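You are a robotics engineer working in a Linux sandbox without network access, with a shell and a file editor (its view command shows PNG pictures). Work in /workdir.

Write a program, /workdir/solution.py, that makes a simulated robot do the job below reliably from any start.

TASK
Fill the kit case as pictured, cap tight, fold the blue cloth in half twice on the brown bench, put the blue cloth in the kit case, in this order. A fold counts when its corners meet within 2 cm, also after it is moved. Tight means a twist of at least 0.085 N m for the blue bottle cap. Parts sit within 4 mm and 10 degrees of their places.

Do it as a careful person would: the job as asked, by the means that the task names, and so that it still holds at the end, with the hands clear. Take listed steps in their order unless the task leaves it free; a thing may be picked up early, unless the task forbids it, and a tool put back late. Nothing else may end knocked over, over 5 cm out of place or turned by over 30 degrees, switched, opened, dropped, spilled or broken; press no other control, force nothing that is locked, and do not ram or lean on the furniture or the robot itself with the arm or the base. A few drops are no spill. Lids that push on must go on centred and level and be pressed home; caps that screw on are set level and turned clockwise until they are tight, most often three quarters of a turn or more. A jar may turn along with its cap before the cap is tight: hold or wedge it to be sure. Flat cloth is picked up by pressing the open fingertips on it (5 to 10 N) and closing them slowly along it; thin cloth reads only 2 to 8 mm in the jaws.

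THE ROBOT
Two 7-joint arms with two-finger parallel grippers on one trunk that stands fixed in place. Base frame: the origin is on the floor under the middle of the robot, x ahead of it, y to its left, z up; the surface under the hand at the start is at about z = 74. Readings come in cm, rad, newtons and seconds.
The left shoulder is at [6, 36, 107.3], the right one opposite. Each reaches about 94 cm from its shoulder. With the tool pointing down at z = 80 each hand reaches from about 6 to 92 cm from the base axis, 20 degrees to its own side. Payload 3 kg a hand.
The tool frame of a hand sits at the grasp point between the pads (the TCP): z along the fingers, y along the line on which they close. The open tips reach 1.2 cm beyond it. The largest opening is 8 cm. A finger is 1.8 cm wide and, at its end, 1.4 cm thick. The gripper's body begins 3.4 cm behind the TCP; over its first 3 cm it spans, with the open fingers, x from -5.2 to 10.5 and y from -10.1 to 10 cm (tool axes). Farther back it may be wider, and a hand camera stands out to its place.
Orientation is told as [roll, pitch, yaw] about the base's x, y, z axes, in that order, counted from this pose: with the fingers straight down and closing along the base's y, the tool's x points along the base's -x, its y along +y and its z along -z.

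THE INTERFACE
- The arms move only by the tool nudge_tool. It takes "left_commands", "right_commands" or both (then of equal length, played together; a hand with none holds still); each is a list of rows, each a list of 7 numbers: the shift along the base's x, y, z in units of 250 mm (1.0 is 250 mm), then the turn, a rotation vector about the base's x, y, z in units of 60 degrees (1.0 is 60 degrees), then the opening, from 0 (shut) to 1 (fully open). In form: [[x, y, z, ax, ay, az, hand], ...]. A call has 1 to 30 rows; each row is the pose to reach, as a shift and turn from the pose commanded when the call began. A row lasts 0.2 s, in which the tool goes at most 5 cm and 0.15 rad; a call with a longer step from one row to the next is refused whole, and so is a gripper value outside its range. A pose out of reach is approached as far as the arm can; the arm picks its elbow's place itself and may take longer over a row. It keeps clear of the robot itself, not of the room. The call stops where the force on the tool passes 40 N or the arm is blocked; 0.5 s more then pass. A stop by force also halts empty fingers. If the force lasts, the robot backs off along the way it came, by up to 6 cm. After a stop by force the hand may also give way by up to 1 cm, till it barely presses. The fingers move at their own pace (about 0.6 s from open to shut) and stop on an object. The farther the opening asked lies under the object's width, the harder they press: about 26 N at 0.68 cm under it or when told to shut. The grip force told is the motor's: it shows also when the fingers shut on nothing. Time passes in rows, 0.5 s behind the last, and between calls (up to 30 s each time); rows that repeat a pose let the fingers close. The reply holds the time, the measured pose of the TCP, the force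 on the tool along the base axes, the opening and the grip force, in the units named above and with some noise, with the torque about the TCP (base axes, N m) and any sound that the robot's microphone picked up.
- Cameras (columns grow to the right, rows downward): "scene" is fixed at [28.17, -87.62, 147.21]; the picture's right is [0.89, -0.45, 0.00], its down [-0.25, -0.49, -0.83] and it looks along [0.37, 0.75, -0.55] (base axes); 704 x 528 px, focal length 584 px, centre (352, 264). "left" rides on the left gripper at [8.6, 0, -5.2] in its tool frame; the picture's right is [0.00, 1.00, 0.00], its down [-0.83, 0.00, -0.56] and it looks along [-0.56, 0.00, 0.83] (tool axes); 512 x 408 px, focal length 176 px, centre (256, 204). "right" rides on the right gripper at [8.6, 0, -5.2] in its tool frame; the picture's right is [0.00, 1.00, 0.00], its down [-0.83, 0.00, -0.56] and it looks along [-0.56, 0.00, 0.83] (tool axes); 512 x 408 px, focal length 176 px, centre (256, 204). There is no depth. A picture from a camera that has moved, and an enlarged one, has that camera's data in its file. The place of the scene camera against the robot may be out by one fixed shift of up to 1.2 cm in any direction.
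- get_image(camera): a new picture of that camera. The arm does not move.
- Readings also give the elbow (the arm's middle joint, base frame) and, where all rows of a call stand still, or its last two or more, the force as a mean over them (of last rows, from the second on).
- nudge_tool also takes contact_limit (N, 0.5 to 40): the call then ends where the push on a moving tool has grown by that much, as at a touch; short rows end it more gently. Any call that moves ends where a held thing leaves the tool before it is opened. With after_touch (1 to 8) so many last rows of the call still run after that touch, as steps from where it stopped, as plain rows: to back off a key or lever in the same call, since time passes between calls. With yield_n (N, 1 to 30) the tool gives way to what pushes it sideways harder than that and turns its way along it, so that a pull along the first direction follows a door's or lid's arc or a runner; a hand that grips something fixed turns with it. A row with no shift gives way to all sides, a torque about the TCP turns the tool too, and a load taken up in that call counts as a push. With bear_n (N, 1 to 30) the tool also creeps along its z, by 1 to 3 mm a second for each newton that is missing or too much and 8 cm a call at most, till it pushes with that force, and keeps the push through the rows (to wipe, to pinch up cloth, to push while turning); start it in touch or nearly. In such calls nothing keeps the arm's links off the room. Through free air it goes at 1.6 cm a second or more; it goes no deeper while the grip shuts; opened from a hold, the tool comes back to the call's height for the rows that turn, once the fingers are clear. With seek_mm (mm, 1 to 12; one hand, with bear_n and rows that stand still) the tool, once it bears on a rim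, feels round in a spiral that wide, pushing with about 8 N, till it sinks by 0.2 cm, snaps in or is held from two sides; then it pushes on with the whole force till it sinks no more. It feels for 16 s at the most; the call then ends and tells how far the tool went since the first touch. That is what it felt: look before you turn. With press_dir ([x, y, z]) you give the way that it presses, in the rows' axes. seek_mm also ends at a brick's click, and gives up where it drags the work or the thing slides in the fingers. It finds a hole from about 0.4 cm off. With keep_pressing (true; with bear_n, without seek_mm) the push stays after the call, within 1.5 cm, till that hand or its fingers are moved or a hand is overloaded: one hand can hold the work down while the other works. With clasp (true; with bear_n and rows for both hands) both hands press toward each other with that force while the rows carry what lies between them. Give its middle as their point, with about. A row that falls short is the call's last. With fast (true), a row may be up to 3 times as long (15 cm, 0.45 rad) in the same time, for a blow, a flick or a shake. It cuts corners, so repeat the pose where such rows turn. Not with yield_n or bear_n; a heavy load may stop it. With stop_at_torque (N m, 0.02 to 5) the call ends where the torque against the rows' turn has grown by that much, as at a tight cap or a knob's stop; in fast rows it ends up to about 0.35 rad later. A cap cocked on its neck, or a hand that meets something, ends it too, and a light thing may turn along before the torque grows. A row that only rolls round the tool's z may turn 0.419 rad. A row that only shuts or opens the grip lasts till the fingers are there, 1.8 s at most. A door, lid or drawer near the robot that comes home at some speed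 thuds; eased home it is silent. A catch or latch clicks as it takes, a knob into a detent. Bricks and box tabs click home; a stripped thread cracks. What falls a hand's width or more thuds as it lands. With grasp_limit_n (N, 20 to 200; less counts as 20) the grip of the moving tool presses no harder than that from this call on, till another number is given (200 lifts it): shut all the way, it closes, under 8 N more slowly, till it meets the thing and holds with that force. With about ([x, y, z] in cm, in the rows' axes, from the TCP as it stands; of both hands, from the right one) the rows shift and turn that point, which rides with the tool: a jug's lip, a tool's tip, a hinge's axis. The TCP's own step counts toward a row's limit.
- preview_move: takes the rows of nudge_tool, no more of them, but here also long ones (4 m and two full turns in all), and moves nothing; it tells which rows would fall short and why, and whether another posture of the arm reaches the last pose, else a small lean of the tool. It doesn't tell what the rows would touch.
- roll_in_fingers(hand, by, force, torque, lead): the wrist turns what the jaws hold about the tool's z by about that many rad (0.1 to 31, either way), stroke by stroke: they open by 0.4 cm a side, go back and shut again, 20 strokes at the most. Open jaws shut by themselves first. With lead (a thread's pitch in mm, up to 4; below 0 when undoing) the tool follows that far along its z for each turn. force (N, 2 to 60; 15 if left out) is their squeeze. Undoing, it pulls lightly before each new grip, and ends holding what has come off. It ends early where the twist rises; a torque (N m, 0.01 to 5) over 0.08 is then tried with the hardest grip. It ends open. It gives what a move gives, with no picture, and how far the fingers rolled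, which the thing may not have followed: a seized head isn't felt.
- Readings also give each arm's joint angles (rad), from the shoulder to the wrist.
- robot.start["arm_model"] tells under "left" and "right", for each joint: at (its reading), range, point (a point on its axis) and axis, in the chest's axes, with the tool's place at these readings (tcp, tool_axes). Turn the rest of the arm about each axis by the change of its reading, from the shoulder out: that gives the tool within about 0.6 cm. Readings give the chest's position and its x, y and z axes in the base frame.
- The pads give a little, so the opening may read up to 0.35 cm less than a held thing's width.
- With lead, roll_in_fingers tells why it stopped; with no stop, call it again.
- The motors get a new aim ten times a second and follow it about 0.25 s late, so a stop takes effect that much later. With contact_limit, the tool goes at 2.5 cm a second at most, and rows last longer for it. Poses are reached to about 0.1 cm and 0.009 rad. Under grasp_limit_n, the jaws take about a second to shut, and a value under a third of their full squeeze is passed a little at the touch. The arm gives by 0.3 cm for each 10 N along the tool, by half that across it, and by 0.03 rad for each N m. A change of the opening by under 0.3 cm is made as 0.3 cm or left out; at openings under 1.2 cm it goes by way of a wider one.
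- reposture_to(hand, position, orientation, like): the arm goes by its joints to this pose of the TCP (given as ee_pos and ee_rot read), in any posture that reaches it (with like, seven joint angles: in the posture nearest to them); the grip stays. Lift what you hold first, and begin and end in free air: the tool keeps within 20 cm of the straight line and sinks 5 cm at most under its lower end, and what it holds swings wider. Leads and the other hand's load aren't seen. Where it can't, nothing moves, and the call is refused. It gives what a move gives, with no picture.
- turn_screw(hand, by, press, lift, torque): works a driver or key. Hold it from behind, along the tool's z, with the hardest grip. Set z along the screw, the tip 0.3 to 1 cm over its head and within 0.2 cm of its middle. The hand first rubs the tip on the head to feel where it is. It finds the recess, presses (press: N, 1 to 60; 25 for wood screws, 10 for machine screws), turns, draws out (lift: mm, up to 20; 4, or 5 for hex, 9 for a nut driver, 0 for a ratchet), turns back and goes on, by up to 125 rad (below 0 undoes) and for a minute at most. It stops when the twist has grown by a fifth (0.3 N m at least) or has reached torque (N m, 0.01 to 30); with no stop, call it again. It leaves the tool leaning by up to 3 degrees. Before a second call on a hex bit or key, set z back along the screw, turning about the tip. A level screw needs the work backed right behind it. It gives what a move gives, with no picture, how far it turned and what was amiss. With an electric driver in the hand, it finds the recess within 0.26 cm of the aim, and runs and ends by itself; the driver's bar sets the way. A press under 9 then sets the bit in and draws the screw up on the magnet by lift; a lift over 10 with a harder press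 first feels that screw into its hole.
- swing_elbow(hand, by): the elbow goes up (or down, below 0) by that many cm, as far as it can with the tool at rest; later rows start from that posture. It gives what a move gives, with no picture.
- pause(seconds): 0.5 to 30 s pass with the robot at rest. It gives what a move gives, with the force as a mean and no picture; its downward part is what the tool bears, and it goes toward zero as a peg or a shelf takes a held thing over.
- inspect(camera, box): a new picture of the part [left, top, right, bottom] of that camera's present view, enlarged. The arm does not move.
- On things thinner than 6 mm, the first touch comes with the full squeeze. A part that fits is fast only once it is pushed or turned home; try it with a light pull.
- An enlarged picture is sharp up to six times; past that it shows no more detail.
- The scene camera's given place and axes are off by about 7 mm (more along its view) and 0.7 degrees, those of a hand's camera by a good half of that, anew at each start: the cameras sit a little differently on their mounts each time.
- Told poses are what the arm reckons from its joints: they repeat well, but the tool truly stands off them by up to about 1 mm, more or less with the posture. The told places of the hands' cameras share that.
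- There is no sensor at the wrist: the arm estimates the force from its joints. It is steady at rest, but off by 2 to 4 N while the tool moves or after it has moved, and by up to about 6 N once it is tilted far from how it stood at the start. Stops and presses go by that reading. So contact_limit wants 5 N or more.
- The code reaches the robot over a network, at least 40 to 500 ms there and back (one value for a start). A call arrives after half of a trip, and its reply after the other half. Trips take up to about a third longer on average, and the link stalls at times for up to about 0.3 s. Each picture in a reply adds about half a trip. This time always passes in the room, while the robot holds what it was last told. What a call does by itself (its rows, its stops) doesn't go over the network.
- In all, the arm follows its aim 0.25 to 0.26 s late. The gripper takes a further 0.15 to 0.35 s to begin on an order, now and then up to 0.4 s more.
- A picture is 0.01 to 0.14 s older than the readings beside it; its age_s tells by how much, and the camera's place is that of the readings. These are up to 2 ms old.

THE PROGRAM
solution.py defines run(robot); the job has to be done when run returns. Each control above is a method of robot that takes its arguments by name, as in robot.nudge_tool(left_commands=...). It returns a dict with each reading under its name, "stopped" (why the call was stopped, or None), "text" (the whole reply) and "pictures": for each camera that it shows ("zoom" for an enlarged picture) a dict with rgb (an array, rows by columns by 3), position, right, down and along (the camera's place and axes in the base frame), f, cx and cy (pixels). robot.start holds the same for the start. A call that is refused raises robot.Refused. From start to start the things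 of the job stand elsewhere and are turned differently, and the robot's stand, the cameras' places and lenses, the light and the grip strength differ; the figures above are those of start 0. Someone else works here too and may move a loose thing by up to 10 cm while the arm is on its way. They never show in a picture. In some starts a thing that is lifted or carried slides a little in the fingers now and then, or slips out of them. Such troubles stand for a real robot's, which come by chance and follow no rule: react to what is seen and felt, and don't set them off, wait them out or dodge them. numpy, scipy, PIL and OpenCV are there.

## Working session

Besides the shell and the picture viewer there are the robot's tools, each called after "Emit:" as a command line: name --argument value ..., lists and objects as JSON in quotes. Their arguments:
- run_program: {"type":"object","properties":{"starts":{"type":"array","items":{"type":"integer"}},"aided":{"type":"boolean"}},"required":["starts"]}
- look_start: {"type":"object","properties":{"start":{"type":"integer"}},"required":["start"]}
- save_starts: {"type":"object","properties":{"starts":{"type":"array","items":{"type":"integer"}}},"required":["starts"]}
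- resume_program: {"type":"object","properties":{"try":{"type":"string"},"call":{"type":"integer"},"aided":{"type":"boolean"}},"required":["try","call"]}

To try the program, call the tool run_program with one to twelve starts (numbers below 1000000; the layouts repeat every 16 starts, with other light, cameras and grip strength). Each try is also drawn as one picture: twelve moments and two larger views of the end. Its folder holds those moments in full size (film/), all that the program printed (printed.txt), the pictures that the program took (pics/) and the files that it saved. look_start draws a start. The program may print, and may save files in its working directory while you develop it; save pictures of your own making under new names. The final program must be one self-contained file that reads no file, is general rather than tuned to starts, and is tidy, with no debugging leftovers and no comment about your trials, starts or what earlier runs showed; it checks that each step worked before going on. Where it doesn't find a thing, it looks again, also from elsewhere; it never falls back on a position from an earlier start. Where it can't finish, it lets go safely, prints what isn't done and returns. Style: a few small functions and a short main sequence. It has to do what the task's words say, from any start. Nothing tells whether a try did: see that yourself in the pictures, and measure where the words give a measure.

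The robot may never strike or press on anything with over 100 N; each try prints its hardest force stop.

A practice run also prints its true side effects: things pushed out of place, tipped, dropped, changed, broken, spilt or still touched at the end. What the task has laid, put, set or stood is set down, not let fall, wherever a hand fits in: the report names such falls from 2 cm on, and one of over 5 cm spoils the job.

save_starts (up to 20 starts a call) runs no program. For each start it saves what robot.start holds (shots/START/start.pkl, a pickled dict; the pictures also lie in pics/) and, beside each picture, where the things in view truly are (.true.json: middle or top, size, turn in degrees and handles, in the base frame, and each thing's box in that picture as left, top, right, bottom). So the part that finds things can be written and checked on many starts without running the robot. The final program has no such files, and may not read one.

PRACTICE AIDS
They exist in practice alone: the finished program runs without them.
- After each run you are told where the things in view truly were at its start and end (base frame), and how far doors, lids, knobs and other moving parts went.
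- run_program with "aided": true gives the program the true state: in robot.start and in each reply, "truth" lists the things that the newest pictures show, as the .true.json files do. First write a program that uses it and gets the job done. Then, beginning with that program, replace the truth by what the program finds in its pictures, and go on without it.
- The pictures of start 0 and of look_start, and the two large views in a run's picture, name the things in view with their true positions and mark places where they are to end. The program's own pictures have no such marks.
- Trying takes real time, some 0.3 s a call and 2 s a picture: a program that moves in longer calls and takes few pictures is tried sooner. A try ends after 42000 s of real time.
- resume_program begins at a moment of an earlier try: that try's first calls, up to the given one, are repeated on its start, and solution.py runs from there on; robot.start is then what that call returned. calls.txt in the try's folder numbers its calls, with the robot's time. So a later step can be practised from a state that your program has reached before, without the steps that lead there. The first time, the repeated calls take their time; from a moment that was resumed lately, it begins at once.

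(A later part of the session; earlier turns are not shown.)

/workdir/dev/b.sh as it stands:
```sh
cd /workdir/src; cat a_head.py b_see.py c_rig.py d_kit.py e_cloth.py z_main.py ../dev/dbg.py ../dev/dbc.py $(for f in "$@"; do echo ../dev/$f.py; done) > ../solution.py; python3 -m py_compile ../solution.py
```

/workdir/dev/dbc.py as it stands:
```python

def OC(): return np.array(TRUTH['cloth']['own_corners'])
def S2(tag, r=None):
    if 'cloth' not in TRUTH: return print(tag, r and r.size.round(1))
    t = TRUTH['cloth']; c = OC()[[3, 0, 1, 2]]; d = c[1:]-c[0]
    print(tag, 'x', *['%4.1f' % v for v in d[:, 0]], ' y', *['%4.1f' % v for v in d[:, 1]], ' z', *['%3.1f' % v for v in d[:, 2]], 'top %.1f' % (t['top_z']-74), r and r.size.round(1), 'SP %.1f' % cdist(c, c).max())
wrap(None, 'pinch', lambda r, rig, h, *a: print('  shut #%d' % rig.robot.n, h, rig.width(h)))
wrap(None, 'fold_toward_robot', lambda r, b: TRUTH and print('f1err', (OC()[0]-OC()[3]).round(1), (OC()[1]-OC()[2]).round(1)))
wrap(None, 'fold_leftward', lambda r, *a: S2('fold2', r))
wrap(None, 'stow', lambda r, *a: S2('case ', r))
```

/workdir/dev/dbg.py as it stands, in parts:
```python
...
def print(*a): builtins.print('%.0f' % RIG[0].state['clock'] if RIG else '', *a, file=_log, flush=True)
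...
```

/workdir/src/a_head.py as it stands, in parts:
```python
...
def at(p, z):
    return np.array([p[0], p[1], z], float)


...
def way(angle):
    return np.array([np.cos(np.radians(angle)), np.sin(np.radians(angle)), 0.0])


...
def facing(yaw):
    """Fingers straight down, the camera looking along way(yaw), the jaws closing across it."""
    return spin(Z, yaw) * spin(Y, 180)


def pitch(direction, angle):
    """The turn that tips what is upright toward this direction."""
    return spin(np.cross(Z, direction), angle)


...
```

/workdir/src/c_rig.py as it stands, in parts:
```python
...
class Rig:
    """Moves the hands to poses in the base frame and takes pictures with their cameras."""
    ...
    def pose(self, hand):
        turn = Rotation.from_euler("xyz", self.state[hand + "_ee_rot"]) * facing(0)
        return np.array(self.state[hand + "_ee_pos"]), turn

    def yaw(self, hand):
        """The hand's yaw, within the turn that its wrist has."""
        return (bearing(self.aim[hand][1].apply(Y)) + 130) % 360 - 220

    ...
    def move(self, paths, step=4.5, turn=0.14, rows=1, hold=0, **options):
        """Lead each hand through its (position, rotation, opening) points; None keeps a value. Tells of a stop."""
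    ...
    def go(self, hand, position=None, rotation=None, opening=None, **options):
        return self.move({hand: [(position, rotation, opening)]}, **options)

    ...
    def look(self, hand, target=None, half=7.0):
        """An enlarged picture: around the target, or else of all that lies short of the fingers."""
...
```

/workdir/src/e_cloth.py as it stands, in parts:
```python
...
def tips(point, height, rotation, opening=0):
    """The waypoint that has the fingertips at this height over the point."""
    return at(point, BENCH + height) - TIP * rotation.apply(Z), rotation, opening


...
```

Emit:
run_program --starts '[0,20,44,62,64,84,108,126,128,148,172,183]' --aided true

```text
start 0: the program ran to its end; ended at 200 s after 93 calls; force stops 0; side effects: none; picture: runs/048_start0/film.png
truly, at the start (base frame, cm): silver dip bottle middle [71.6, 45.4, 77.6], turned 162.0 degrees; red polish pot middle [42.6, 40.7, 76.1], turned 57.0 degrees; round brush middle [70.7, 36.8, 79.2], turned 89.0 degrees; blue bottle cap middle [42.3, 31.1, 74.8], turned 29.0 degrees; white pot lid middle [52.6, 33.1, 74.5], turned 79.0 degrees; blue cloth middle [51.8, 6.5, 74.0], its own corners [[35.5, 21.6, 74.1], [36.8, -8.7, 74.1], [67.1, -8.0, 74.1], [65.9, 22.2, 74.1]], 100% lying open; brown bench top [64.0, 8.0, 74.0], turned -90.0 degrees; kit case top [46.0, -22.0, 74.4], turned -90.0 degrees; brush block middle [70.7, 36.8, 75.2], turned -91.0 degrees; kit case middle [49.0, -22.0, 75.5], turned -90.0 degrees
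truly, at the end (base frame, cm): silver dip bottle middle [71.6, 45.4, 77.6], turned 162.0 degrees; red polish pot middle [42.6, 40.7, 76.1], turned 57.0 degrees; round brush middle [70.7, 36.8, 79.2], turned 89.0 degrees; blue bottle cap middle [42.3, 31.1, 74.8], turned 29.0 degrees; white pot lid middle [52.6, 33.1, 74.5], turned 79.0 degrees; blue cloth middle [46.2, -19.8, 75.1], its own corners [[39.0, -12.9, 74.6], [39.6, -12.8, 75.4], [39.0, -14.1, 75.4], [39.1, -13.0, 74.5]], 22% lying open; brown bench top [64.0, 8.0, 74.0], turned -90.0 degrees; kit case top [46.0, -22.0, 74.4], turned -90.0 degrees; kit case middle [49.0, -22.0, 75.5], turned -90.0 degrees; care kit leaflet middle [84.4, -3.9, 87.3], turned -85.0 degrees

start 20: the program ran to its end; ended at 188 s after 92 calls; force stops 0; side effects: none; picture: runs/048_start20/film.png
truly, at the start (base frame, cm): silver dip bottle middle [42.5, 38.1, 77.6], turned -62.0 degrees; red polish pot middle [51.6, 26.2, 76.1], turned -141.0 degrees; round brush middle [58.8, 34.0, 79.2], turned 97.0 degrees; blue bottle cap middle [57.8, 26.9, 74.8], turned -94.0 degrees; white pot lid middle [41.2, 30.7, 74.5], turned 141.0 degrees; blue cloth middle [49.1, 2.2, 74.0], its own corners [[33.4, 17.9, 74.1], [33.5, -12.4, 74.1], [63.8, -12.9, 74.1], [63.8, 17.4, 74.1]], 100% lying open; brown bench top [64.0, 3.0, 74.0], turned -90.0 degrees; kit case top [46.0, -27.0, 74.4], turned -90.0 degrees; brush block middle [58.8, 34.0, 75.2], turned -83.0 degrees; kit case middle [49.0, -27.0, 75.5], turned -90.0 degrees
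truly, at the end (base frame, cm): silver dip bottle middle [42.5, 38.1, 77.6], turned -62.0 degrees; red polish pot middle [51.6, 26.2, 76.1], turned -141.0 degrees; round brush middle [58.8, 34.0, 79.2], turned 97.0 degrees; blue bottle cap middle [57.8, 26.9, 74.8], turned -94.0 degrees; white pot lid middle [41.2, 30.7, 74.5], turned 141.0 degrees; blue cloth middle [46.3, -27.0, 74.9], its own corners [[39.4, -19.6, 74.7], [39.3, -20.1, 75.0], [38.6, -21.4, 75.1], [39.5, -19.7, 74.5]], 25% lying open; brown bench top [64.0, 3.0, 74.0], turned -90.0 degrees; kit case top [46.0, -27.0, 74.4], turned -90.0 degrees; kit case middle [49.0, -27.0, 75.5], turned -90.0 degrees; brush block middle [58.8, 34.0, 75.2], turned -83.0 degrees

start 44: the program ran to its end; ended at 194 s after 94 calls; force stops 0; side effects: none; picture: runs/048_start44/film.png
truly, at the start (base frame, cm): silver dip bottle middle [64.6, 27.8, 77.6], turned -18.0 degrees; red polish pot middle [48.7, 21.5, 76.1], turned 161.0 degrees; round brush middle [70.7, 20.5, 79.2], turned 67.0 degrees; blue bottle cap middle [58.5, 32.6, 74.8], turned -101.0 degrees; white pot lid middle [44.9, 28.4, 74.5], turned -148.0 degrees; blue cloth middle [49.7, -7.0, 74.0], its own corners [[31.3, 5.4, 74.1], [37.2, -24.3, 74.1], [67.1, -18.9, 74.1], [61.2, 10.8, 74.1]], 100% lying open; brown bench top [64.0, -7.0, 74.0], turned -90.0 degrees; kit case top [46.0, -37.0, 74.4], turned -90.0 degrees; brush block middle [70.7, 20.5, 75.2], turned -113.0 degrees; kit case middle [49.0, -37.0, 75.5], turned -90.0 degrees; care kit leaflet middle [84.4, -12.4, 87.3], turned -87.0 degrees
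truly, at the end (base frame, cm): silver dip bottle middle [64.6, 27.8, 77.6], turned -18.0 degrees; red polish pot middle [48.7, 21.5, 76.1], turned 161.0 degrees; round brush middle [70.7, 20.5, 79.2], turned 67.0 degrees; blue bottle cap middle [58.5, 32.6, 74.8], turned -101.0 degrees; white pot lid middle [44.9, 28.4, 74.5], turned -148.0 degrees; blue cloth middle [46.2, -37.2, 75.2], its own corners [[39.0, -30.9, 74.6], [39.3, -30.7, 74.8], [39.0, -30.5, 75.0], [38.8, -30.9, 74.5]], 23% lying open; brown bench top [64.0, -7.0, 74.0], turned -90.0 degrees; kit case top [46.0, -37.0, 74.4], turned -90.0 degrees; kit case middle [49.0, -37.0, 75.5], turned -90.0 degrees; care kit leaflet middle [84.4, -12.4, 87.3], turned -87.0 degrees

start 62: the program ran to its end; ended at 186 s after 93 calls; force stops 0; side effects: none; picture: runs/048_start62/film.png
truly, at the start (base frame, cm): silver dip bottle middle [62.8, 29.0, 77.6], turned -15.0 degrees; red polish pot middle [58.5, 36.8, 76.1], turned 176.0 degrees; round brush middle [51.1, 27.1, 79.2], turned 98.0 degrees; blue bottle cap middle [31.4, 29.9, 74.8], turned -59.0 degrees; white pot lid middle [40.1, 24.7, 74.5], turned -43.0 degrees; blue cloth middle [43.3, 0.8, 74.0], its own corners [[28.4, 17.2, 74.1], [27.0, -13.0, 74.1], [57.3, -15.0, 74.1], [58.7, 15.2, 74.1]], 100% lying open; brown bench top [54.0, -2.0, 74.0], turned -90.0 degrees; kit case top [36.0, -32.0, 74.4], turned -90.0 degrees; care kit leaflet middle [70.1, -4.0, 87.3], turned -90.0 degrees; brush block middle [51.1, 27.1, 75.2], turned -82.0 degrees; kit case middle [39.0, -32.0, 75.5], turned -90.0 degrees
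truly, at the end (base frame, cm): silver dip bottle middle [62.8, 29.0, 77.6], turned -15.0 degrees; red polish pot middle [58.5, 36.8, 76.1], turned 176.0 degrees; round brush middle [51.1, 27.1, 79.2], turned 98.0 degrees; blue bottle cap middle [31.4, 29.9, 74.8], turned -59.0 degrees; white pot lid middle [40.1, 24.7, 74.5], turned -43.0 degrees; blue cloth middle [36.3, -31.4, 74.9], its own corners [[29.6, -23.8, 74.6], [30.6, -23.6, 75.1], [29.6, -24.8, 75.2], [29.1, -23.6, 74.5]], 25% lying open; brown bench top [54.0, -2.0, 74.0], turned -90.0 degrees; kit case top [36.0, -32.0, 74.4], turned -90.0 degrees; kit case middle [39.0, -32.0, 75.5], turned -90.0 degrees; care kit leaflet middle [70.1, -4.0, 87.3], turned -90.0 degrees; brush block middle [51.1, 27.1, 75.2], turned -82.0 degrees

start 64: the program ran to its end; ended at 185 s after 92 calls; force stops 0; side effects: none; picture: runs/048_start64/film.png
truly, at the start (base frame, cm): silver dip bottle middle [71.6, 45.4, 77.6], turned 162.0 degrees; red polish pot middle [42.6, 40.7, 76.1], turned 57.0 degrees; round brush middle [70.7, 36.8, 79.2], turned 89.0 degrees; blue bottle cap middle [42.3, 31.1, 74.8], turned 29.0 degrees; white pot lid middle [52.6, 33.1, 74.5], turned 79.0 degrees; blue cloth middle [51.8, 6.5, 74.0], its own corners [[35.5, 21.6, 74.1], [36.8, -8.7, 74.1], [67.1, -8.0, 74.1], [65.9, 22.2, 74.1]], 100% lying open; brown bench top [64.0, 8.0, 74.0], turned -90.0 degrees; kit case top [46.0, -22.0, 74.4], turned -90.0 degrees; kit case middle [49.0, -22.0, 75.5], turned -90.0 degrees; care kit leaflet middle [84.4, -3.9, 87.3], turned -85.0 degrees; brush block middle [70.7, 36.8, 75.2], turned -91.0 degrees
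truly, at the end (base frame, cm): silver dip bottle middle [71.6, 45.4, 77.6], turned 162.0 degrees; red polish pot middle [42.6, 40.7, 76.1], turned 57.0 degrees; round brush middle [70.7, 36.8, 79.2], turned 89.0 degrees; blue bottle cap middle [42.3, 31.1, 74.8], turned 29.0 degrees; white pot lid middle [52.6, 33.1, 74.5], turned 79.0 degrees; blue cloth middle [45.4, -21.2, 74.9], its own corners [[38.0, -14.0, 74.7], [38.7, -13.8, 75.2], [38.3, -15.0, 75.3], [38.5, -14.1, 74.5]], 25% lying open; brown bench top [64.0, 8.0, 74.0], turned -90.0 degrees; kit case top [46.0, -22.0, 74.4], turned -90.0 degrees; kit case middle [49.0, -22.0, 75.5], turned -90.0 degrees; care kit leaflet middle [84.4, -3.9, 87.3], turned -85.0 degrees

start 84: the program ran to its end; ended at 188 s after 92 calls; force stops 0; side effects: none; picture: runs/048_start84/film.png
truly, at the start (base frame, cm): silver dip bottle middle [42.5, 38.1, 77.6], turned -62.0 degrees; red polish pot middle [51.6, 26.2, 76.1], turned -141.0 degrees; round brush middle [58.8, 34.0, 79.2], turned 97.0 degrees; blue bottle cap middle [57.8, 27.0, 74.8], turned -94.0 degrees; white pot lid middle [41.2, 30.8, 74.5], turned 141.0 degrees; blue cloth middle [49.1, 2.2, 74.0], its own corners [[33.4, 17.9, 74.1], [33.5, -12.3, 74.1], [63.8, -12.9, 74.1], [63.8, 17.4, 74.1]], 100% lying open; brown bench top [64.0, 3.0, 74.0], turned -90.0 degrees; kit case top [46.0, -27.0, 74.4], turned -90.0 degrees; brush block middle [58.8, 34.0, 75.2], turned -83.0 degrees; kit case middle [49.0, -27.0, 75.5], turned -90.0 degrees
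truly, at the end (base frame, cm): silver dip bottle middle [42.5, 38.1, 77.6], turned -62.0 degrees; red polish pot middle [51.6, 26.2, 76.1], turned -141.0 degrees; round brush middle [58.8, 34.0, 79.2], turned 97.0 degrees; blue bottle cap middle [57.8, 27.0, 74.8], turned -94.0 degrees; white pot lid middle [41.2, 30.8, 74.5], turned 141.0 degrees; blue cloth middle [46.3, -26.4, 74.9], its own corners [[39.5, -18.9, 74.6], [39.8, -19.1, 75.3], [39.2, -20.1, 75.3], [40.0, -18.0, 74.5]], 26% lying open; brown bench top [64.0, 3.0, 74.0], turned -90.0 degrees; kit case top [46.0, -27.0, 74.4], turned -90.0 degrees; kit case middle [49.0, -27.0, 75.5], turned -90.0 degrees; brush block middle [58.8, 34.0, 75.2], turned -83.0 degrees

start 108: the program ran to its end; ended at 184 s after 92 calls; force stops 0; side effects: none; picture: runs/048_start108/film.png
truly, at the start (base frame, cm): silver dip bottle middle [64.6, 27.9, 77.6], turned -18.0 degrees; red polish pot middle [48.7, 21.5, 76.1], turned 161.0 degrees; round brush middle [70.7, 20.5, 79.2], turned 67.0 degrees; blue bottle cap middle [58.5, 32.6, 74.8], turned -101.0 degrees; white pot lid middle [44.9, 28.4, 74.5], turned -148.0 degrees; blue cloth middle [49.7, -7.0, 74.0], its own corners [[31.3, 5.4, 74.1], [37.2, -24.3, 74.1], [67.1, -18.9, 74.1], [61.2, 10.8, 74.1]], 100% lying open; brown bench top [64.0, -7.0, 74.0], turned -90.0 degrees; kit case top [46.0, -37.0, 74.4], turned -90.0 degrees; care kit leaflet middle [84.4, -12.3, 87.3], turned -87.0 degrees; kit case middle [49.0, -37.0, 75.5], turned -90.0 degrees; brush block middle [70.7, 20.5, 75.2], turned -113.0 degrees
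truly, at the end (base frame, cm): silver dip bottle middle [64.6, 27.9, 77.6], turned -18.0 degrees; red polish pot middle [48.7, 21.5, 76.1], turned 161.0 degrees; round brush middle [70.7, 20.5, 79.2], turned 67.0 degrees; blue bottle cap middle [58.5, 32.6, 74.8], turned -101.0 degrees; white pot lid middle [44.9, 28.4, 74.5], turned -148.0 degrees; blue cloth middle [46.1, -35.4, 75.1], its own corners [[38.3, -28.7, 74.5], [39.0, -28.6, 75.6], [39.2, -29.8, 75.5], [39.2, -28.9, 74.5]], 23% lying open; brown bench top [64.0, -7.0, 74.0], turned -90.0 degrees; kit case top [46.0, -37.0, 74.4], turned -90.0 degrees; kit case middle [49.0, -37.0, 75.5], turned -90.0 degrees; care kit leaflet middle [84.4, -12.3, 87.3], turned -87.0 degrees

start 126: the program ran to its end; ended at 224 s after 93 calls; force stops 0; side effects: none; picture: runs/048_start126/film.png
truly, at the start (base frame, cm): silver dip bottle middle [62.7, 29.0, 77.6], turned -15.0 degrees; red polish pot middle [58.5, 36.8, 76.1], turned 177.0 degrees; round brush middle [51.0, 27.1, 79.2], turned 98.0 degrees; blue bottle cap middle [31.4, 29.9, 74.8], turned -59.0 degrees; white pot lid middle [40.1, 24.7, 74.5], turned -43.0 degrees; blue cloth middle [43.3, 0.8, 74.0], its own corners [[28.4, 17.2, 74.1], [27.0, -13.0, 74.1], [57.3, -15.0, 74.1], [58.7, 15.3, 74.1]], 100% lying open; brown bench top [54.0, -2.0, 74.0], turned -90.0 degrees; kit case top [36.0, -32.0, 74.4], turned -90.0 degrees; brush block middle [51.0, 27.1, 75.2], turned -82.0 degrees; care kit leaflet middle [70.1, -4.0, 87.3], turned -90.0 degrees; kit case middle [39.0, -32.0, 75.5], turned -90.0 degrees
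truly, at the end (base frame, cm): silver dip bottle middle [62.7, 29.0, 77.6], turned -15.0 degrees; red polish pot middle [58.5, 36.8, 76.1], turned 177.0 degrees; round brush middle [51.0, 27.1, 79.2], turned 98.0 degrees; blue bottle cap middle [31.4, 29.9, 74.8], turned -59.0 degrees; white pot lid middle [40.1, 24.7, 74.5], turned -43.0 degrees; blue cloth middle [36.5, -31.0, 75.1], its own corners [[28.7, -23.9, 74.5], [36.0, -27.6, 74.6], [29.8, -25.2, 75.0], [30.4, -23.9, 74.5]], 23% lying open; brown bench top [54.0, -2.0, 74.0], turned -90.0 degrees; kit case top [36.0, -32.0, 74.4], turned -90.0 degrees; kit case middle [39.0, -32.0, 75.5], turned -90.0 degrees; care kit leaflet middle [70.1, -4.0, 87.3], turned -90.0 degrees; brush block middle [51.0, 27.1, 75.2], turned -82.0 degrees

start 128: the program ran to its end; ended at 108 s after 50 calls; force stops 0; side effects: silver cloth is still touched; picture: runs/048_start128/film.png
truly, at the start (base frame, cm): silver dip bottle middle [71.6, 45.4, 77.6], turned 162.0 degrees; red polish pot middle [42.6, 40.7, 76.1], turned 57.0 degrees; round brush middle [70.7, 36.9, 79.2], turned 89.0 degrees; blue bottle cap middle [42.3, 31.1, 74.8], turned 29.0 degrees; white pot lid middle [52.5, 33.1, 74.5], turned 79.0 degrees; blue cloth middle [51.8, 6.5, 74.0], its own corners [[35.5, 21.6, 74.1], [36.8, -8.7, 74.1], [67.1, -8.0, 74.1], [65.9, 22.3, 74.1]], 100% lying open; brown bench top [64.0, 8.0, 74.0], turned -90.0 degrees; kit case top [46.0, -22.0, 74.4], turned -90.0 degrees; care kit leaflet middle [84.4, -3.9, 87.3], turned -85.0 degrees; kit case middle [49.0, -22.0, 75.5], turned -90.0 degrees
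truly, at the end (base frame, cm): silver dip bottle middle [71.6, 45.4, 77.6], turned 162.0 degrees; red polish pot middle [42.6, 40.7, 76.1], turned 57.0 degrees; round brush middle [70.7, 36.9, 79.2], turned 89.0 degrees; blue bottle cap middle [42.3, 31.1, 74.8], turned 29.0 degrees; white pot lid middle [52.5, 33.1, 74.5], turned 79.0 degrees; blue cloth middle [52.0, 6.4, 74.1], its own corners [[37.1, 20.8, 74.1], [40.3, -8.3, 74.3], [66.9, -8.1, 74.1], [65.7, 22.2, 74.1]], 98% lying open; brown bench top [64.0, 8.0, 74.0], turned -90.0 degrees; kit case top [46.0, -22.0, 74.4], turned -90.0 degrees; kit case middle [49.0, -22.0, 75.5], turned -90.0 degrees; brush block middle [70.7, 36.9, 75.2], turned -91.0 degrees; care kit leaflet middle [84.4, -3.9, 87.3], turned -85.0 degrees

start 148: the program ran to its end; ended at 186 s after 92 calls; force stops 0; side effects: none; picture: runs/048_start148/film.png
truly, at the start (base frame, cm): silver dip bottle middle [42.5, 38.1, 77.6], turned -62.0 degrees; red polish pot middle [51.6, 26.2, 76.1], turned -141.0 degrees; round brush middle [58.8, 34.0, 79.2], turned 97.0 degrees; blue bottle cap middle [57.8, 26.9, 74.8], turned -94.0 degrees; white pot lid middle [41.2, 30.7, 74.5], turned 141.0 degrees; blue cloth middle [49.1, 2.2, 74.0], its own corners [[33.4, 17.9, 74.1], [33.5, -12.4, 74.1], [63.8, -12.9, 74.1], [63.8, 17.4, 74.1]], 100% lying open; brown bench top [64.0, 3.0, 74.0], turned -90.0 degrees; kit case top [46.0, -27.0, 74.4], turned -90.0 degrees; kit case middle [49.0, -27.0, 75.5], turned -90.0 degrees; brush block middle [58.8, 34.0, 75.2], turned -83.0 degrees; care kit leaflet middle [85.5, 14.3, 87.3], turned -95.0 degrees
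truly, at the end (base frame, cm): silver dip bottle middle [42.5, 38.1, 77.6], turned -62.0 degrees; red polish pot middle [51.6, 26.2, 76.1], turned -141.0 degrees; round brush middle [58.8, 34.0, 79.2], turned 97.0 degrees; blue bottle cap middle [57.8, 26.9, 74.8], turned -94.0 degrees; white pot lid middle [41.2, 30.7, 74.5], turned 141.0 degrees; blue cloth middle [46.0, -26.9, 74.9], its own corners [[38.4, -20.1, 74.6], [39.3, -18.6, 75.2], [38.8, -20.3, 75.1], [39.6, -20.4, 74.5]], 26% lying open; brown bench top [64.0, 3.0, 74.0], turned -90.0 degrees; kit case top [46.0, -27.0, 74.4], turned -90.0 degrees; kit case middle [49.0, -27.0, 75.5], turned -90.0 degrees; brush block middle [58.8, 34.0, 75.2], turned -83.0 degrees

start 172: the program ran to its end; ended at 201 s after 95 calls; force stops 0; side effects: none; picture: runs/048_start172/film.png
truly, at the start (base frame, cm): silver dip bottle middle [64.6, 27.9, 77.6], turned -18.0 degrees; red polish pot middle [48.7, 21.5, 76.1], turned 161.0 degrees; round brush middle [70.7, 20.5, 79.2], turned 67.0 degrees; blue bottle cap middle [58.5, 32.6, 74.8], turned -101.0 degrees; white pot lid middle [44.9, 28.4, 74.5], turned -148.0 degrees; blue cloth middle [49.7, -7.0, 74.0], its own corners [[31.3, 5.4, 74.1], [37.2, -24.3, 74.1], [67.1, -18.9, 74.1], [61.2, 10.8, 74.1]], 100% lying open; brown bench top [64.0, -7.0, 74.0], turned -90.0 degrees; kit case top [46.0, -37.0, 74.4], turned -90.0 degrees; care kit leaflet middle [84.4, -12.3, 87.3], turned -87.0 degrees; brush block middle [70.7, 20.5, 75.2], turned -113.0 degrees; kit case middle [49.0, -37.0, 75.5], turned -90.0 degrees
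truly, at the end (base frame, cm): silver dip bottle middle [64.6, 27.9, 77.6], turned -18.0 degrees; red polish pot middle [48.7, 21.5, 76.1], turned 161.0 degrees; round brush middle [70.7, 20.5, 79.2], turned 67.0 degrees; blue bottle cap middle [58.5, 32.6, 74.8], turned -101.0 degrees; white pot lid middle [44.9, 28.4, 74.5], turned -148.0 degrees; blue cloth middle [45.6, -35.7, 75.1], its own corners [[38.5, -28.9, 74.6], [39.0, -28.6, 75.1], [38.1, -29.9, 75.3], [39.1, -28.4, 74.5]], 26% lying open; brown bench top [64.0, -7.0, 74.0], turned -90.0 degrees; kit case top [46.0, -37.0, 74.4], turned -90.0 degrees; kit case middle [49.0, -37.0, 75.5], turned -90.0 degrees; care kit leaflet middle [84.4, -12.3, 87.3], turned -87.0 degrees

start 183: the program ran to its end; ended at 219 s after 101 calls; force stops 0; side effects: none; picture: runs/048_start183/film.png
truly, at the start (base frame, cm): silver dip bottle middle [37.9, 48.3, 77.6], turned 138.0 degrees; red polish pot middle [33.7, 35.4, 76.1], turned 39.0 degrees; round brush middle [59.0, 23.6, 79.2], turned 81.0 degrees; blue bottle cap middle [48.4, 21.5, 74.8], turned -63.0 degrees; white pot lid middle [31.5, 24.7, 74.5], turned -101.0 degrees; blue cloth middle [36.0, 3.5, 74.0], its own corners [[19.8, 18.6, 74.1], [20.9, -11.6, 74.1], [51.3, -11.0, 74.1], [50.1, 19.2, 74.1]], 100% lying open; brown bench top [54.0, 3.0, 74.0], turned -90.0 degrees; kit case top [36.0, -27.0, 74.4], turned -90.0 degrees; brush block middle [59.0, 23.6, 75.2], turned -99.0 degrees; kit case middle [39.0, -27.0, 75.5], turned -90.0 degrees; care kit leaflet middle [76.8, -5.4, 87.3], turned -91.0 degrees
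truly, at the end (base frame, cm): silver dip bottle middle [37.9, 48.3, 77.6], turned 138.0 degrees; red polish pot middle [33.7, 35.4, 76.1], turned 39.0 degrees; round brush middle [59.0, 23.6, 79.2], turned 81.0 degrees; blue bottle cap middle [48.4, 21.5, 74.8], turned -63.0 degrees; white pot lid middle [31.5, 24.7, 74.5], turned -101.0 degrees; blue cloth middle [36.4, -26.2, 74.9], its own corners [[29.0, -19.1, 74.6], [30.2, -18.7, 75.0], [29.6, -19.0, 75.1], [29.9, -18.7, 74.5]], 25% lying open; brown bench top [54.0, 3.0, 74.0], turned -90.0 degrees; kit case top [36.0, -27.0, 74.4], turned -90.0 degrees; kit case middle [39.0, -27.0, 75.5], turned -90.0 degrees; care kit leaflet middle [76.8, -5.4, 87.3], turned -91.0 degrees
```

```bash
cd /workdir; cat > dev/l.sh <<'E'
cd /workdir; for d in $(ls -d runs/$1_* | sort -t t -k3 -n); do echo "== ${d##*start} $(grep variant $d/log.txt | cut -d' ' -f3-) $(grep '  shut' $d/log.txt | awk '{printf "%s ", $NF}')"; grep -E "${2:-.}" $d/log.txt | grep -vE 'variant|  shut|search #' | cut -d' ' -f2- | cut -c1-${3:-130}; done
E
sh dev/l.sh 048
```

```text
== 0 {} 0.24 0.22 0.38 0.38 
f1err [0.4 0.3 0.1] [0.5 0.8 0.1]
fold2 x  0.1  0.2  0.1  y  0.4  0.3 -0.1  z 0.1 0.7 0.8 top 3.1 [15.7 15.3] SP 0.9
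  pat x  0.1  0.1  0.1  y  0.4  0.3 -0.1  z 0.1 0.6 0.7 top 3.1 [15.7 15.3] SP 0.8
case  x -0.1  0.5  0.0  y  0.1  0.2 -1.2  z 0.1 0.9 0.9 top 4.5 [15.1 14.4] SP 1.5
  pat x -0.1  0.5 -0.1  y  0.1  0.2 -1.1  z 0.1 0.9 0.9 top 3.4 [15.  14.8] SP 1.4
== 20 {'H3': 3.5} 0.23 0.23 0.55 0.47 
f1err [0.6 0.2 0. ] [0.2 0.9 0.2]
fold2 x  0.3  0.0 -0.1  y  0.4  0.1 -0.3  z 0.0 0.7 0.8 top 3.5 [15.7 16.3] SP 1.1
  pat x  0.3  0.0 -0.1  y  0.5  0.1 -0.3  z 0.0 0.6 0.7 top 3.5 [15.7 16.2] SP 1.1
case  x -0.1 -0.1 -0.7  y  0.1 -0.1 -1.5  z 0.2 0.5 0.6 top 4.9 [15.8 15.1] SP 1.8
  pat x -0.1 -0.2 -0.9  y  0.1 -0.4 -1.7  z 0.2 0.5 0.6 top 3.5 [16.  15.2] SP 2.0
== 44 {'H3': 3.5, 'lean3': -25} 0.23 0.23 0.35 0.41 
f1err [0.4 0.2 0.2] [0.7 0.8 0.3]
fold2 x  0.3  0.3  0.0  y  0.3  0.0 -0.3  z 0.0 0.9 1.1 top 3.0 [16.2 16.1] SP 1.3
  pat x  0.3  0.1  0.0  y  0.3  0.0 -0.2  z 0.0 0.6 0.7 top 3.0 [16.3 16. ] SP 0.9
case  x  0.2  0.5  0.3  y  0.0 -0.1  0.2  z 0.1 0.4 0.6 top 5.4 [16.3 14.8] SP 0.7
  pat x  0.2  0.5  0.2  y  0.0  0.2  0.4  z 0.1 0.3 0.5 top 4.3 [15.9 14.8] SP 0.7
== 62 {'O3': 6.5, 'H3': 2.5} 0.23 0.21 0.32 0.41 
f1err [0.7 0.2 0.2] [0.3 1.  0.1]
fold2 x  0.5  0.3  0.1  y  0.5  0.4 -0.1  z 0.0 0.7 0.8 top 3.1 [15.9 16.2] SP 1.1
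  pat x  0.5  0.2  0.1  y  0.5  0.4 -0.1  z 0.0 0.6 0.7 top 3.1 [16.  16.1] SP 1.0
case  x  0.5  1.5  0.7  y -0.1  0.0 -1.4  z 0.1 0.7 0.6 top 4.1 [15.7 15.4] SP 1.7
  pat x  0.5  1.5  0.5  y -0.2  0.0 -1.2  z 0.1 0.6 0.7 top 3.8 [15.7 15.4] SP 1.6
== 64 {'s3': 6, 'H3': 2.5} 0.22 0.22 0.32 0.4 
f1err [0.1 0.3 0.2] [-0.4  1.   0.1]
fold2 x -0.2  0.1  0.8  y  0.4  0.2 -0.4  z 0.0 1.2 1.0 top 4.3 [15.5 15.4] SP 1.6
  pat x -0.2  0.1  0.8  y  0.4  0.2 -0.4  z 0.0 1.1 0.8 top 4.3 [15.5 15.5] SP 1.5
case  x -0.4  0.4  0.6  y  0.1  0.2 -1.1  z 0.3 0.8 0.8 top 4.6 [15.9 14.5] SP 1.6
  pat x -0.5  0.2 -0.2  y  0.1  0.3 -0.9  z 0.2 0.7 0.8 top 3.1 [15.2 14.9] SP 1.3
== 84 {'s3': 9, 'H3': 2.5} 0.23 0.23 0.49 0.38 
f1err [0.8 0.2 0. ] [0.6 0.8 0.2]
fold2 x  0.5  0.3  0.2  y  0.3 -0.3 -0.6  z 0.0 1.1 1.1 top 3.2 [16.  15.7] SP 1.5
  pat x  0.5  0.2  0.1  y  0.3 -0.2 -0.5  z 0.0 0.7 0.8 top 3.1 [15.9 15.9] SP 1.2
case  x -0.6 -0.2 -0.5  y -1.0 -1.1 -2.3  z 0.1 0.8 0.8 top 3.9 [15.6 15.8] SP 2.5
  pat x -0.5 -0.2 -0.8  y -0.9 -1.1 -2.1  z 0.1 0.8 0.8 top 3.6 [15.9 15.6] SP 2.4
== 108 {'skew': -5, 'wide': 0.3} 0.22 0.24 0.35 0.41 
f1err [-0.6  0.   0. ] [-0.2  0.6  0. ]
fold2 x -0.9 -0.6 -0.3  y  0.2  0.0 -0.8  z 0.0 1.2 1.0 top 2.6 [15.3 15.7] SP 1.5
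  pat x -0.9 -0.6 -0.3  y  0.2  0.0 -0.8  z 0.0 1.1 0.9 top 2.6 [15.4 15.6] SP 1.5
case  x -0.9 -0.2  0.0  y  0.2  0.2 -1.1  z 0.0 1.0 0.9 top 4.5 [15.5 14.4] SP 1.8
  pat x -0.9 -0.2  0.0  y  0.2  0.3 -0.9  z 0.0 1.1 1.0 top 3.3 [15.5 14.7] SP 1.7
== 126 {'skew': -5, 'wide': 0.3, 'H3': 3.5} 0.21 0.21 0.49 0.39 
f1err [-0.9  0.1  0. ] [-0.9  0.6  0.1]
fold2 x -1.0  5.5  1.2  y  0.2 -3.0 -1.9  z 0.0 0.1 4.4 top 4.5 [15.4 15.4] SP 7.2
  pat x -1.1  5.5  0.3  y  0.2 -3.0 -0.8  z 0.0 0.1 1.4 top 3.0 [15.3 15.4] SP 7.3
case  x -1.7  5.6 -0.6  y  0.0 -3.7 -1.5  z 0.0 0.1 0.7 top 4.8 [15.3 14.6] SP 8.2
  pat x -1.7  5.6 -0.6  y  0.0 -3.7 -1.3  z 0.0 0.1 0.5 top 3.5 [15.2 14.7] SP 8.2
== 128 {'skew': -5, 'wide': 0.3, 'H3': 3.5, 'lean3': -25} 0.23 0.0 
FAILED the cloth is not in the fingers
== 148 {'skew': -5, 'wide': 0.3, 'O3': 6.5, 'H3': 2.5} 0.22 0.22 0.35 0.38 
f1err [-1.  -0.2  0. ] [-0.2  0.5  0. ]
fold2 x -1.3 -1.4 -0.6  y -0.1  0.8  0.3  z 0.0 0.9 0.6 top 2.6 [15.6 16.2] SP 1.8
  pat x -1.3 -1.4 -0.6  y -0.1  0.8  0.3  z 0.0 0.8 0.6 top 2.6 [15.6 16.1] SP 1.8
case  x -1.1 -0.4 -0.5  y  0.0  1.5 -0.3  z 0.1 0.8 0.7 top 4.1 [15.4 16.2] SP 1.8
  pat x -1.2 -0.3 -0.8  y  0.3  1.8  0.1  z 0.1 0.7 0.6 top 3.3 [15.5 16.6] SP 2.0
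== 172 {'skew': -5, 'wide': 0.3, 's3': 6, 'H3': 2.5} 0.22 0.22 0.44 0.35 
f1err [ 0.2 -0.1  0.1] [0.2 0.8 0.1]
fold2 x  0.0  0.2  0.2  y  0.0 -0.1 -0.5  z 0.1 0.8 0.9 top 3.5 [16.  15.4] SP 1.0
  pat x  0.0  0.1  0.2  y  0.0 -0.1 -0.5  z 0.1 0.6 0.7 top 3.4 [16.  15.5] SP 0.9
case  x -0.6 -0.1 -0.5  y -0.4 -0.2 -1.5  z 0.1 0.6 0.7 top 4.8 [15.4 14.7] SP 1.7
  pat x -0.6 -0.1 -1.0  y -0.5 -0.2 -1.5  z 0.1 0.6 0.8 top 3.4 [15.4 14.8] SP 2.0
== 183 {'skew': -5, 'wide': 0.3, 's3': 9, 'H3': 2.5} 0.23 0.23 0.3 0.46 
f1err [-0.1 -0.2  0.1] [0.6 0.6 0.2]
fold2 x -0.4  0.6  0.3  y  0.0  0.8  0.2  z 0.0 0.6 0.7 top 3.4 [15.9 16. ] SP 1.4
  pat x -0.4  0.6  0.3  y  0.0  0.8  0.2  z 0.0 0.5 0.6 top 3.4 [16.2 15.7] SP 1.4
case  x -0.8  0.4 -0.2  y -0.5 -0.1 -0.4  z 0.1 0.5 0.6 top 4.7 [15.9 14.6] SP 1.3
  pat x -0.9  0.3 -0.3  y -0.4  0.0 -0.3  z 0.1 0.5 0.6 top 4.3 [16.4 14.9] SP 1.3
```

```bash
cd /workdir; grep shut runs/048_start126/log.txt; cat > dev/h1.py <<'E'

def scene(rig, point, half=18):
    c = rig.robot.start['pictures'].get('scene') or rig.robot.start['pictures'].setdefault('scene', rig.robot.get_image(camera='scene')['pictures']['scene'])
    d = np.asarray(point)-c['position']; z = d@c['along']
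    u, v, w = c['cx']+c['f']*(d@c['right'])/z, c['cy']+c['f']*(d@c['down'])/z, max(59, c['f']*half/z)
    return rig.robot.inspect(camera='scene', box=[int(max(0,u-w)), int(max(0,v-.75*w)), int(min(704,u+w)), int(min(528,v+.75*w))])
def run(robot):
    robot.start.setdefault('pictures', {})
    rig = Rig(robot); h = 'left'; rig.aim[h] = (*rig.aim[h][:2], 0); c = OC(); print(c)
    pin, R = rig.pose(h); yaw = rig.yaw(h); v, u = way(yaw + 90), way(yaw); R = facing(yaw)
    radius = 10.1; hinge = at(pin, 74) + 10.6 * v
    for angle, lean in ((15, 0), (30, 0), (50, 0), (70, 0), (90, 0), (110, 10), (130, 25), (150, 25), (165, 20), (176, 10)):
        rig.move({h: [tips(hinge - radius * way(angle)[0] * v, 0.45 + radius * way(angle)[1], pitch(v, lean) * R)]}, step=1.5)
        if angle in (90, 130, 150, 165, 176): rig.look(h, rig.aim[h][0] - 3 * u - 3 * Z, 10); S2(angle)
    end = rig.aim["left"][0]
    rig.go("left", end + 2 * v + 0.2 * Z, R, 4, rows=4, hold=2); rig.look(h, rig.aim[h][0] - 3 * u - 3 * Z, 10)
    rig.move({"left": [tips(end + out * v, height, R, 4) for out, height in ((4, 1.2), (4, 4), (0, 11))]}, step=1.2); rig.look(h); S2('end')
E
sh dev/b.sh h0 h1
```

```text
92   shut #42 right 0.21
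110   shut #50 left 0.21
151   shut #67 left 0.49
198   shut #84 right 0.39
```

```bash
cd /workdir && ls && wc -l src/*.py && cat src/a_head.py src/c_rig.py
```

```text
__pycache__
dev
pics
runs
shots
solution.py
src
start0
tmp
   95 src/a_head.py
  153 src/b_see.py
  121 src/c_rig.py
  390 src/d_kit.py
  179 src/e_cloth.py
    9 src/z_main.py
  947 total
"""Fill the care kit case, fold the blue cloth twice and lay it in the case.

Lengths are in cm and angles in degrees, in the base frame, unless a name says otherwise.
"""
from collections import namedtuple

import cv2
import numpy as np
from scipy.optimize import least_squares
from scipy.spatial.distance import cdist
from scipy.spatial.transform import Rotation

X, Y, Z = np.eye(3)
SIDE = {"left": 1, "right": -1}
BENCH, FLOOR, RIM = 74.0, 74.4, 77.0  # heights of the bench top and of the case's floor and rim
TIP = 1.2                             # fingertips beyond the tool point
HOVER = 89.0                          # tool height for close looks and for travel


class Failed(Exception):
    """A step could not be done."""


class Slipped(Failed):
    """A step went wrong in a way that a new attempt can mend."""


# ---------------------------------------------------------------- geometry

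def unit(v):
    return v / np.linalg.norm(v)


def at(p, z):
    return np.array([p[0], p[1], z], float)


def gap(p, q):
    return np.hypot(p[0] - q[0], p[1] - q[1])


def way(angle):
    return np.array([np.cos(np.radians(angle)), np.sin(np.radians(angle)), 0.0])


def bearing(v):
    return np.degrees(np.arctan2(v[1], v[0]))


def spin(axis, angle):
    return Rotation.from_rotvec(np.radians(angle) * axis)


def facing(yaw):
    """Fingers straight down, the camera looking along way(yaw), the jaws closing across it."""
    return spin(Z, yaw) * spin(Y, 180)


def pitch(direction, angle):
    """The turn that tips what is upright toward this direction."""
    return spin(np.cross(Z, direction), angle)


def shoulder(hand):
    return np.array([6.0, 36.0 * SIDE[hand], 0.0])


def within_reach(hand, p):
    """The nearest point that is neither too near the shoulder nor too far from it."""
    away = at(p, 0) - shoulder(hand)
    return at(shoulder(hand) + unit(away) * np.clip(np.linalg.norm(away), 30, 82), p[2])


def lathe(*rings):
    """Points on a round body, given as (height, radius) pairs."""
    return np.array([z * Z + r * way(a) for z, r in rings for a in range(0, 360, 10)])


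def block(dx, dy, low, high):
    return np.array([(x, y, z) for x in (-dx, dx) for y in (-dy, dy) for z in (low, high)])


# grip: height of the tool point over the foot; shape: the piece of the thing that has the colour.
Thing = namedtuple("Thing", "width height grip colour shape")
THINGS = {
    "bottle": Thing(3.4, 7.2, 4.4, "white", lathe((4.65, 1.78), (5.05, 1.75), (7.25, 0.92))),
    "cap": Thing(2.45, 1.6, 1.45, "navy", lathe((0.0, 1.21), (1.55, 1.26))),
    "pot": Thing(3.9, 4.3, 4.05, "red", lathe((0.1, 1.99), (3.7, 2.0), (4.3, 1.8))),
    "lid": Thing(4.0, 1.0, 1.4, "white", lathe((0.15, 2.06), (1.02, 2.07))),
    "brush": Thing(1.25, 9.4, 6.5, "black", lathe((7.05, 0.59), (8.7, 0.74), (9.25, 0.58))),
    "foam": Thing(6.0, 2.8, None, "slate", block(2.95, 10.28, 0.4, 2.8)),
}
# Colours along the axis, as (colour, heights), that tell which way a fallen part points.
TAILS = {"bottle": (("white", (0.4, 0.8)), ("blue", (1.8, 2.5, 3.2, 3.9))),
         "brush": (("orange", (0.6, 1.5, 2.5, 3.5, 4.5, 5.2)),)}


# ---------------------------------------------------------------- the robot

class Rig:
    """Moves the hands to poses in the base frame and takes pictures with their cameras."""

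    def __init__(self, robot):
        self.robot, self.state = robot, robot.start
        self.aim = {hand: (*self.pose(hand), 8.0) for hand in SIDE}
        self.sounds = ""
        self.mount = {hand: np.zeros(6) for hand in SIDE}
        self.grey = {hand: np.median(robot.start["pictures"][hand]["rgb"][-20:-4, 150:360], (0, 1)) for hand in SIDE}

    def pose(self, hand):
        turn = Rotation.from_euler("xyz", self.state[hand + "_ee_rot"]) * facing(0)
        return np.array(self.state[hand + "_ee_pos"]), turn

    def yaw(self, hand):
        """The hand's yaw, within the turn that its wrist has."""
        return (bearing(self.aim[hand][1].apply(Y)) + 130) % 360 - 220

    def width(self, hand):
        return self.state[hand + "_width"]

    def sync(self, hand):
        """Take the measured pose as the commanded one; true while the hand presses on nothing."""
        self.aim[hand] = (*self.pose(hand), self.aim[hand][2])

    def move(self, paths, step=4.5, turn=0.14, rows=1, hold=0, **options):
        """Lead each hand through its (position, rotation, opening) points; None keeps a value. Tells of a stop."""
        tracks = {hand: [self.aim[hand]] for hand in paths}
        for points in zip(*paths.values()):
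            legs = [(t[-1], [a if b is None else b for a, b in zip(t[-1], point)])
                    for t, point in zip(tracks.values(), points)]
            count = int(np.ceil(max(max(rows, np.linalg.norm(b[0] - a[0]) / step, (b[1] * a[1].inv()).magnitude() / turn)
                                    for a, b in legs)))
            for track, (a, b) in zip(tracks.values(), legs):
                swing = (b[1] * a[1].inv()).as_rotvec()
                track += [(a[0] + k * (b[0] - a[0]), Rotation.from_rotvec(k * swing) * a[1], a[2] + k * (b[2] - a[2]))
                          for k in np.arange(1, count + 1) / count]
        tracks = {hand: track[1:] + track[-1:] * hold for hand, track in tracks.items()}
        for first in range(0, max(map(len, tracks.values())), 30):
            stopped = self.play({hand: track[first:first + 30] for hand, track in tracks.items()}, options)
            if stopped:
                return stopped
        return ""

    def play(self, tracks, options):
        commands = {}
        for hand, track in tracks.items():
            origin, turned, _ = self.aim[hand]
            commands[hand + "_commands"] = [
                np.r_[(p - origin) / 25, (r * turned.inv()).as_rotvec() * 3 / np.pi, np.clip(o / 8, 0, 1)].tolist()
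                for p, r, o in track]
            self.aim[hand] = track[-1]
        self.state = self.robot.nudge_tool(**commands, **options)
        self.sounds += "".join(line for line in self.state["text"].splitlines() if line.startswith("heard"))
        short = "out of reach" in self.state["text"] and any(np.linalg.norm(self.pose(h)[0] - self.aim[h][0]) > 0.7 for h in tracks)
        if self.state["stopped"] or "out of reach" in self.state["text"]:
            for hand in tracks:
                self.sync(hand)
        return self.state["stopped"] or ("out of reach" if short else "")

    def go(self, hand, position=None, rotation=None, opening=None, **options):
        return self.move({hand: [(position, rotation, opening)]}, **options)

    def travel(self, hand, position, yaw, opening=None):
        """Through free air: up first, then across, then down."""
        self.sync(hand)
        start = self.aim[hand][0]
        high = max(start[2], position[2])
        self.move({hand: [(at(start, max(start[2], min(high, HOVER))), None, None),
                          (within_reach(hand, at((start + position) / 2, high)), facing((self.yaw(hand) + yaw) / 2), None),
                          (at(position, max(position[2], min(high, HOVER + 4))), facing(yaw), opening),
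                          (position, None, None)]}, step=3.5)

    def settle(self, hand, position, rotation):
        """Take out what the last move left of the way to this pose."""
        for _ in range(3):
            self.sync(hand)
            if np.linalg.norm(self.aim[hand][0] - position) < 0.04 or self.go(hand, position, rotation, step=1):
                break

    def withdraw(self):
        """Open the fingers a little and lift both hands clear."""
        for hand in SIDE:
            self.sync(hand)
            position = self.aim[hand][0]
            if position[2] < HOVER:
                self.go(hand, opening=min(8, self.width(hand) + 1.5))
                self.go(hand, at(position, HOVER), step=2)

    def park(self, hand):
        rest = at(shoulder(hand) + 30 * X + 23 * SIDE[hand] * Y, 100)
        if gap(rest, self.aim[hand][0]) > 1:
            self.travel(hand, rest, 0, 8)

    def look(self, hand, target=None, half=7.0):
        """An enlarged picture: around the target, or else of all that lies short of the fingers."""
        box = [96, 0, 416, 255]
        if target is not None:
            position, rotation = self.pose(hand)
            ray = rotation.inv().apply(target - position) - (8.6, 0, -5.2)
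            u, v, w = 176 * np.array([ray[1], ray @ (-0.83, 0, -0.56), half]) / max(ray @ (-0.56, 0, 0.83), 5)
            w = np.clip(w, 43, 255)
            u, v = np.clip(256 + u, w, 512 - w), np.clip(204 + v, 0.797 * w, 408 - 0.797 * w)
            box = [int(u - w), int(v - 0.797 * w), int(u + w), int(v + 0.797 * w)]
        return View(self.robot.inspect(camera=hand, box=box)["pictures"]["zoom"], self.grey[hand], self.mount[hand])

    def calibrate(self, hand, name, place, stations):
        """Find how the hand's camera really sits by looking at one thing from stations (yaw, ahead, height)."""
        seen = []
        for yaw, ahead, z in stations:
            self.travel(hand, within_reach(hand, at(place + ahead * way(yaw), z)), yaw, 8)
            seen.append(spot(self.look(hand, None if name == "foam" else place + 2 * Z), name, place))
        seen = [s for s in seen if s and not s.lying]
        mount, misfit = solve_mount(name, seen) if len(seen) > 3 else (None, np.inf)
        if misfit < 0.15:
            self.mount[hand] = mount
        return misfit < 0.15
```

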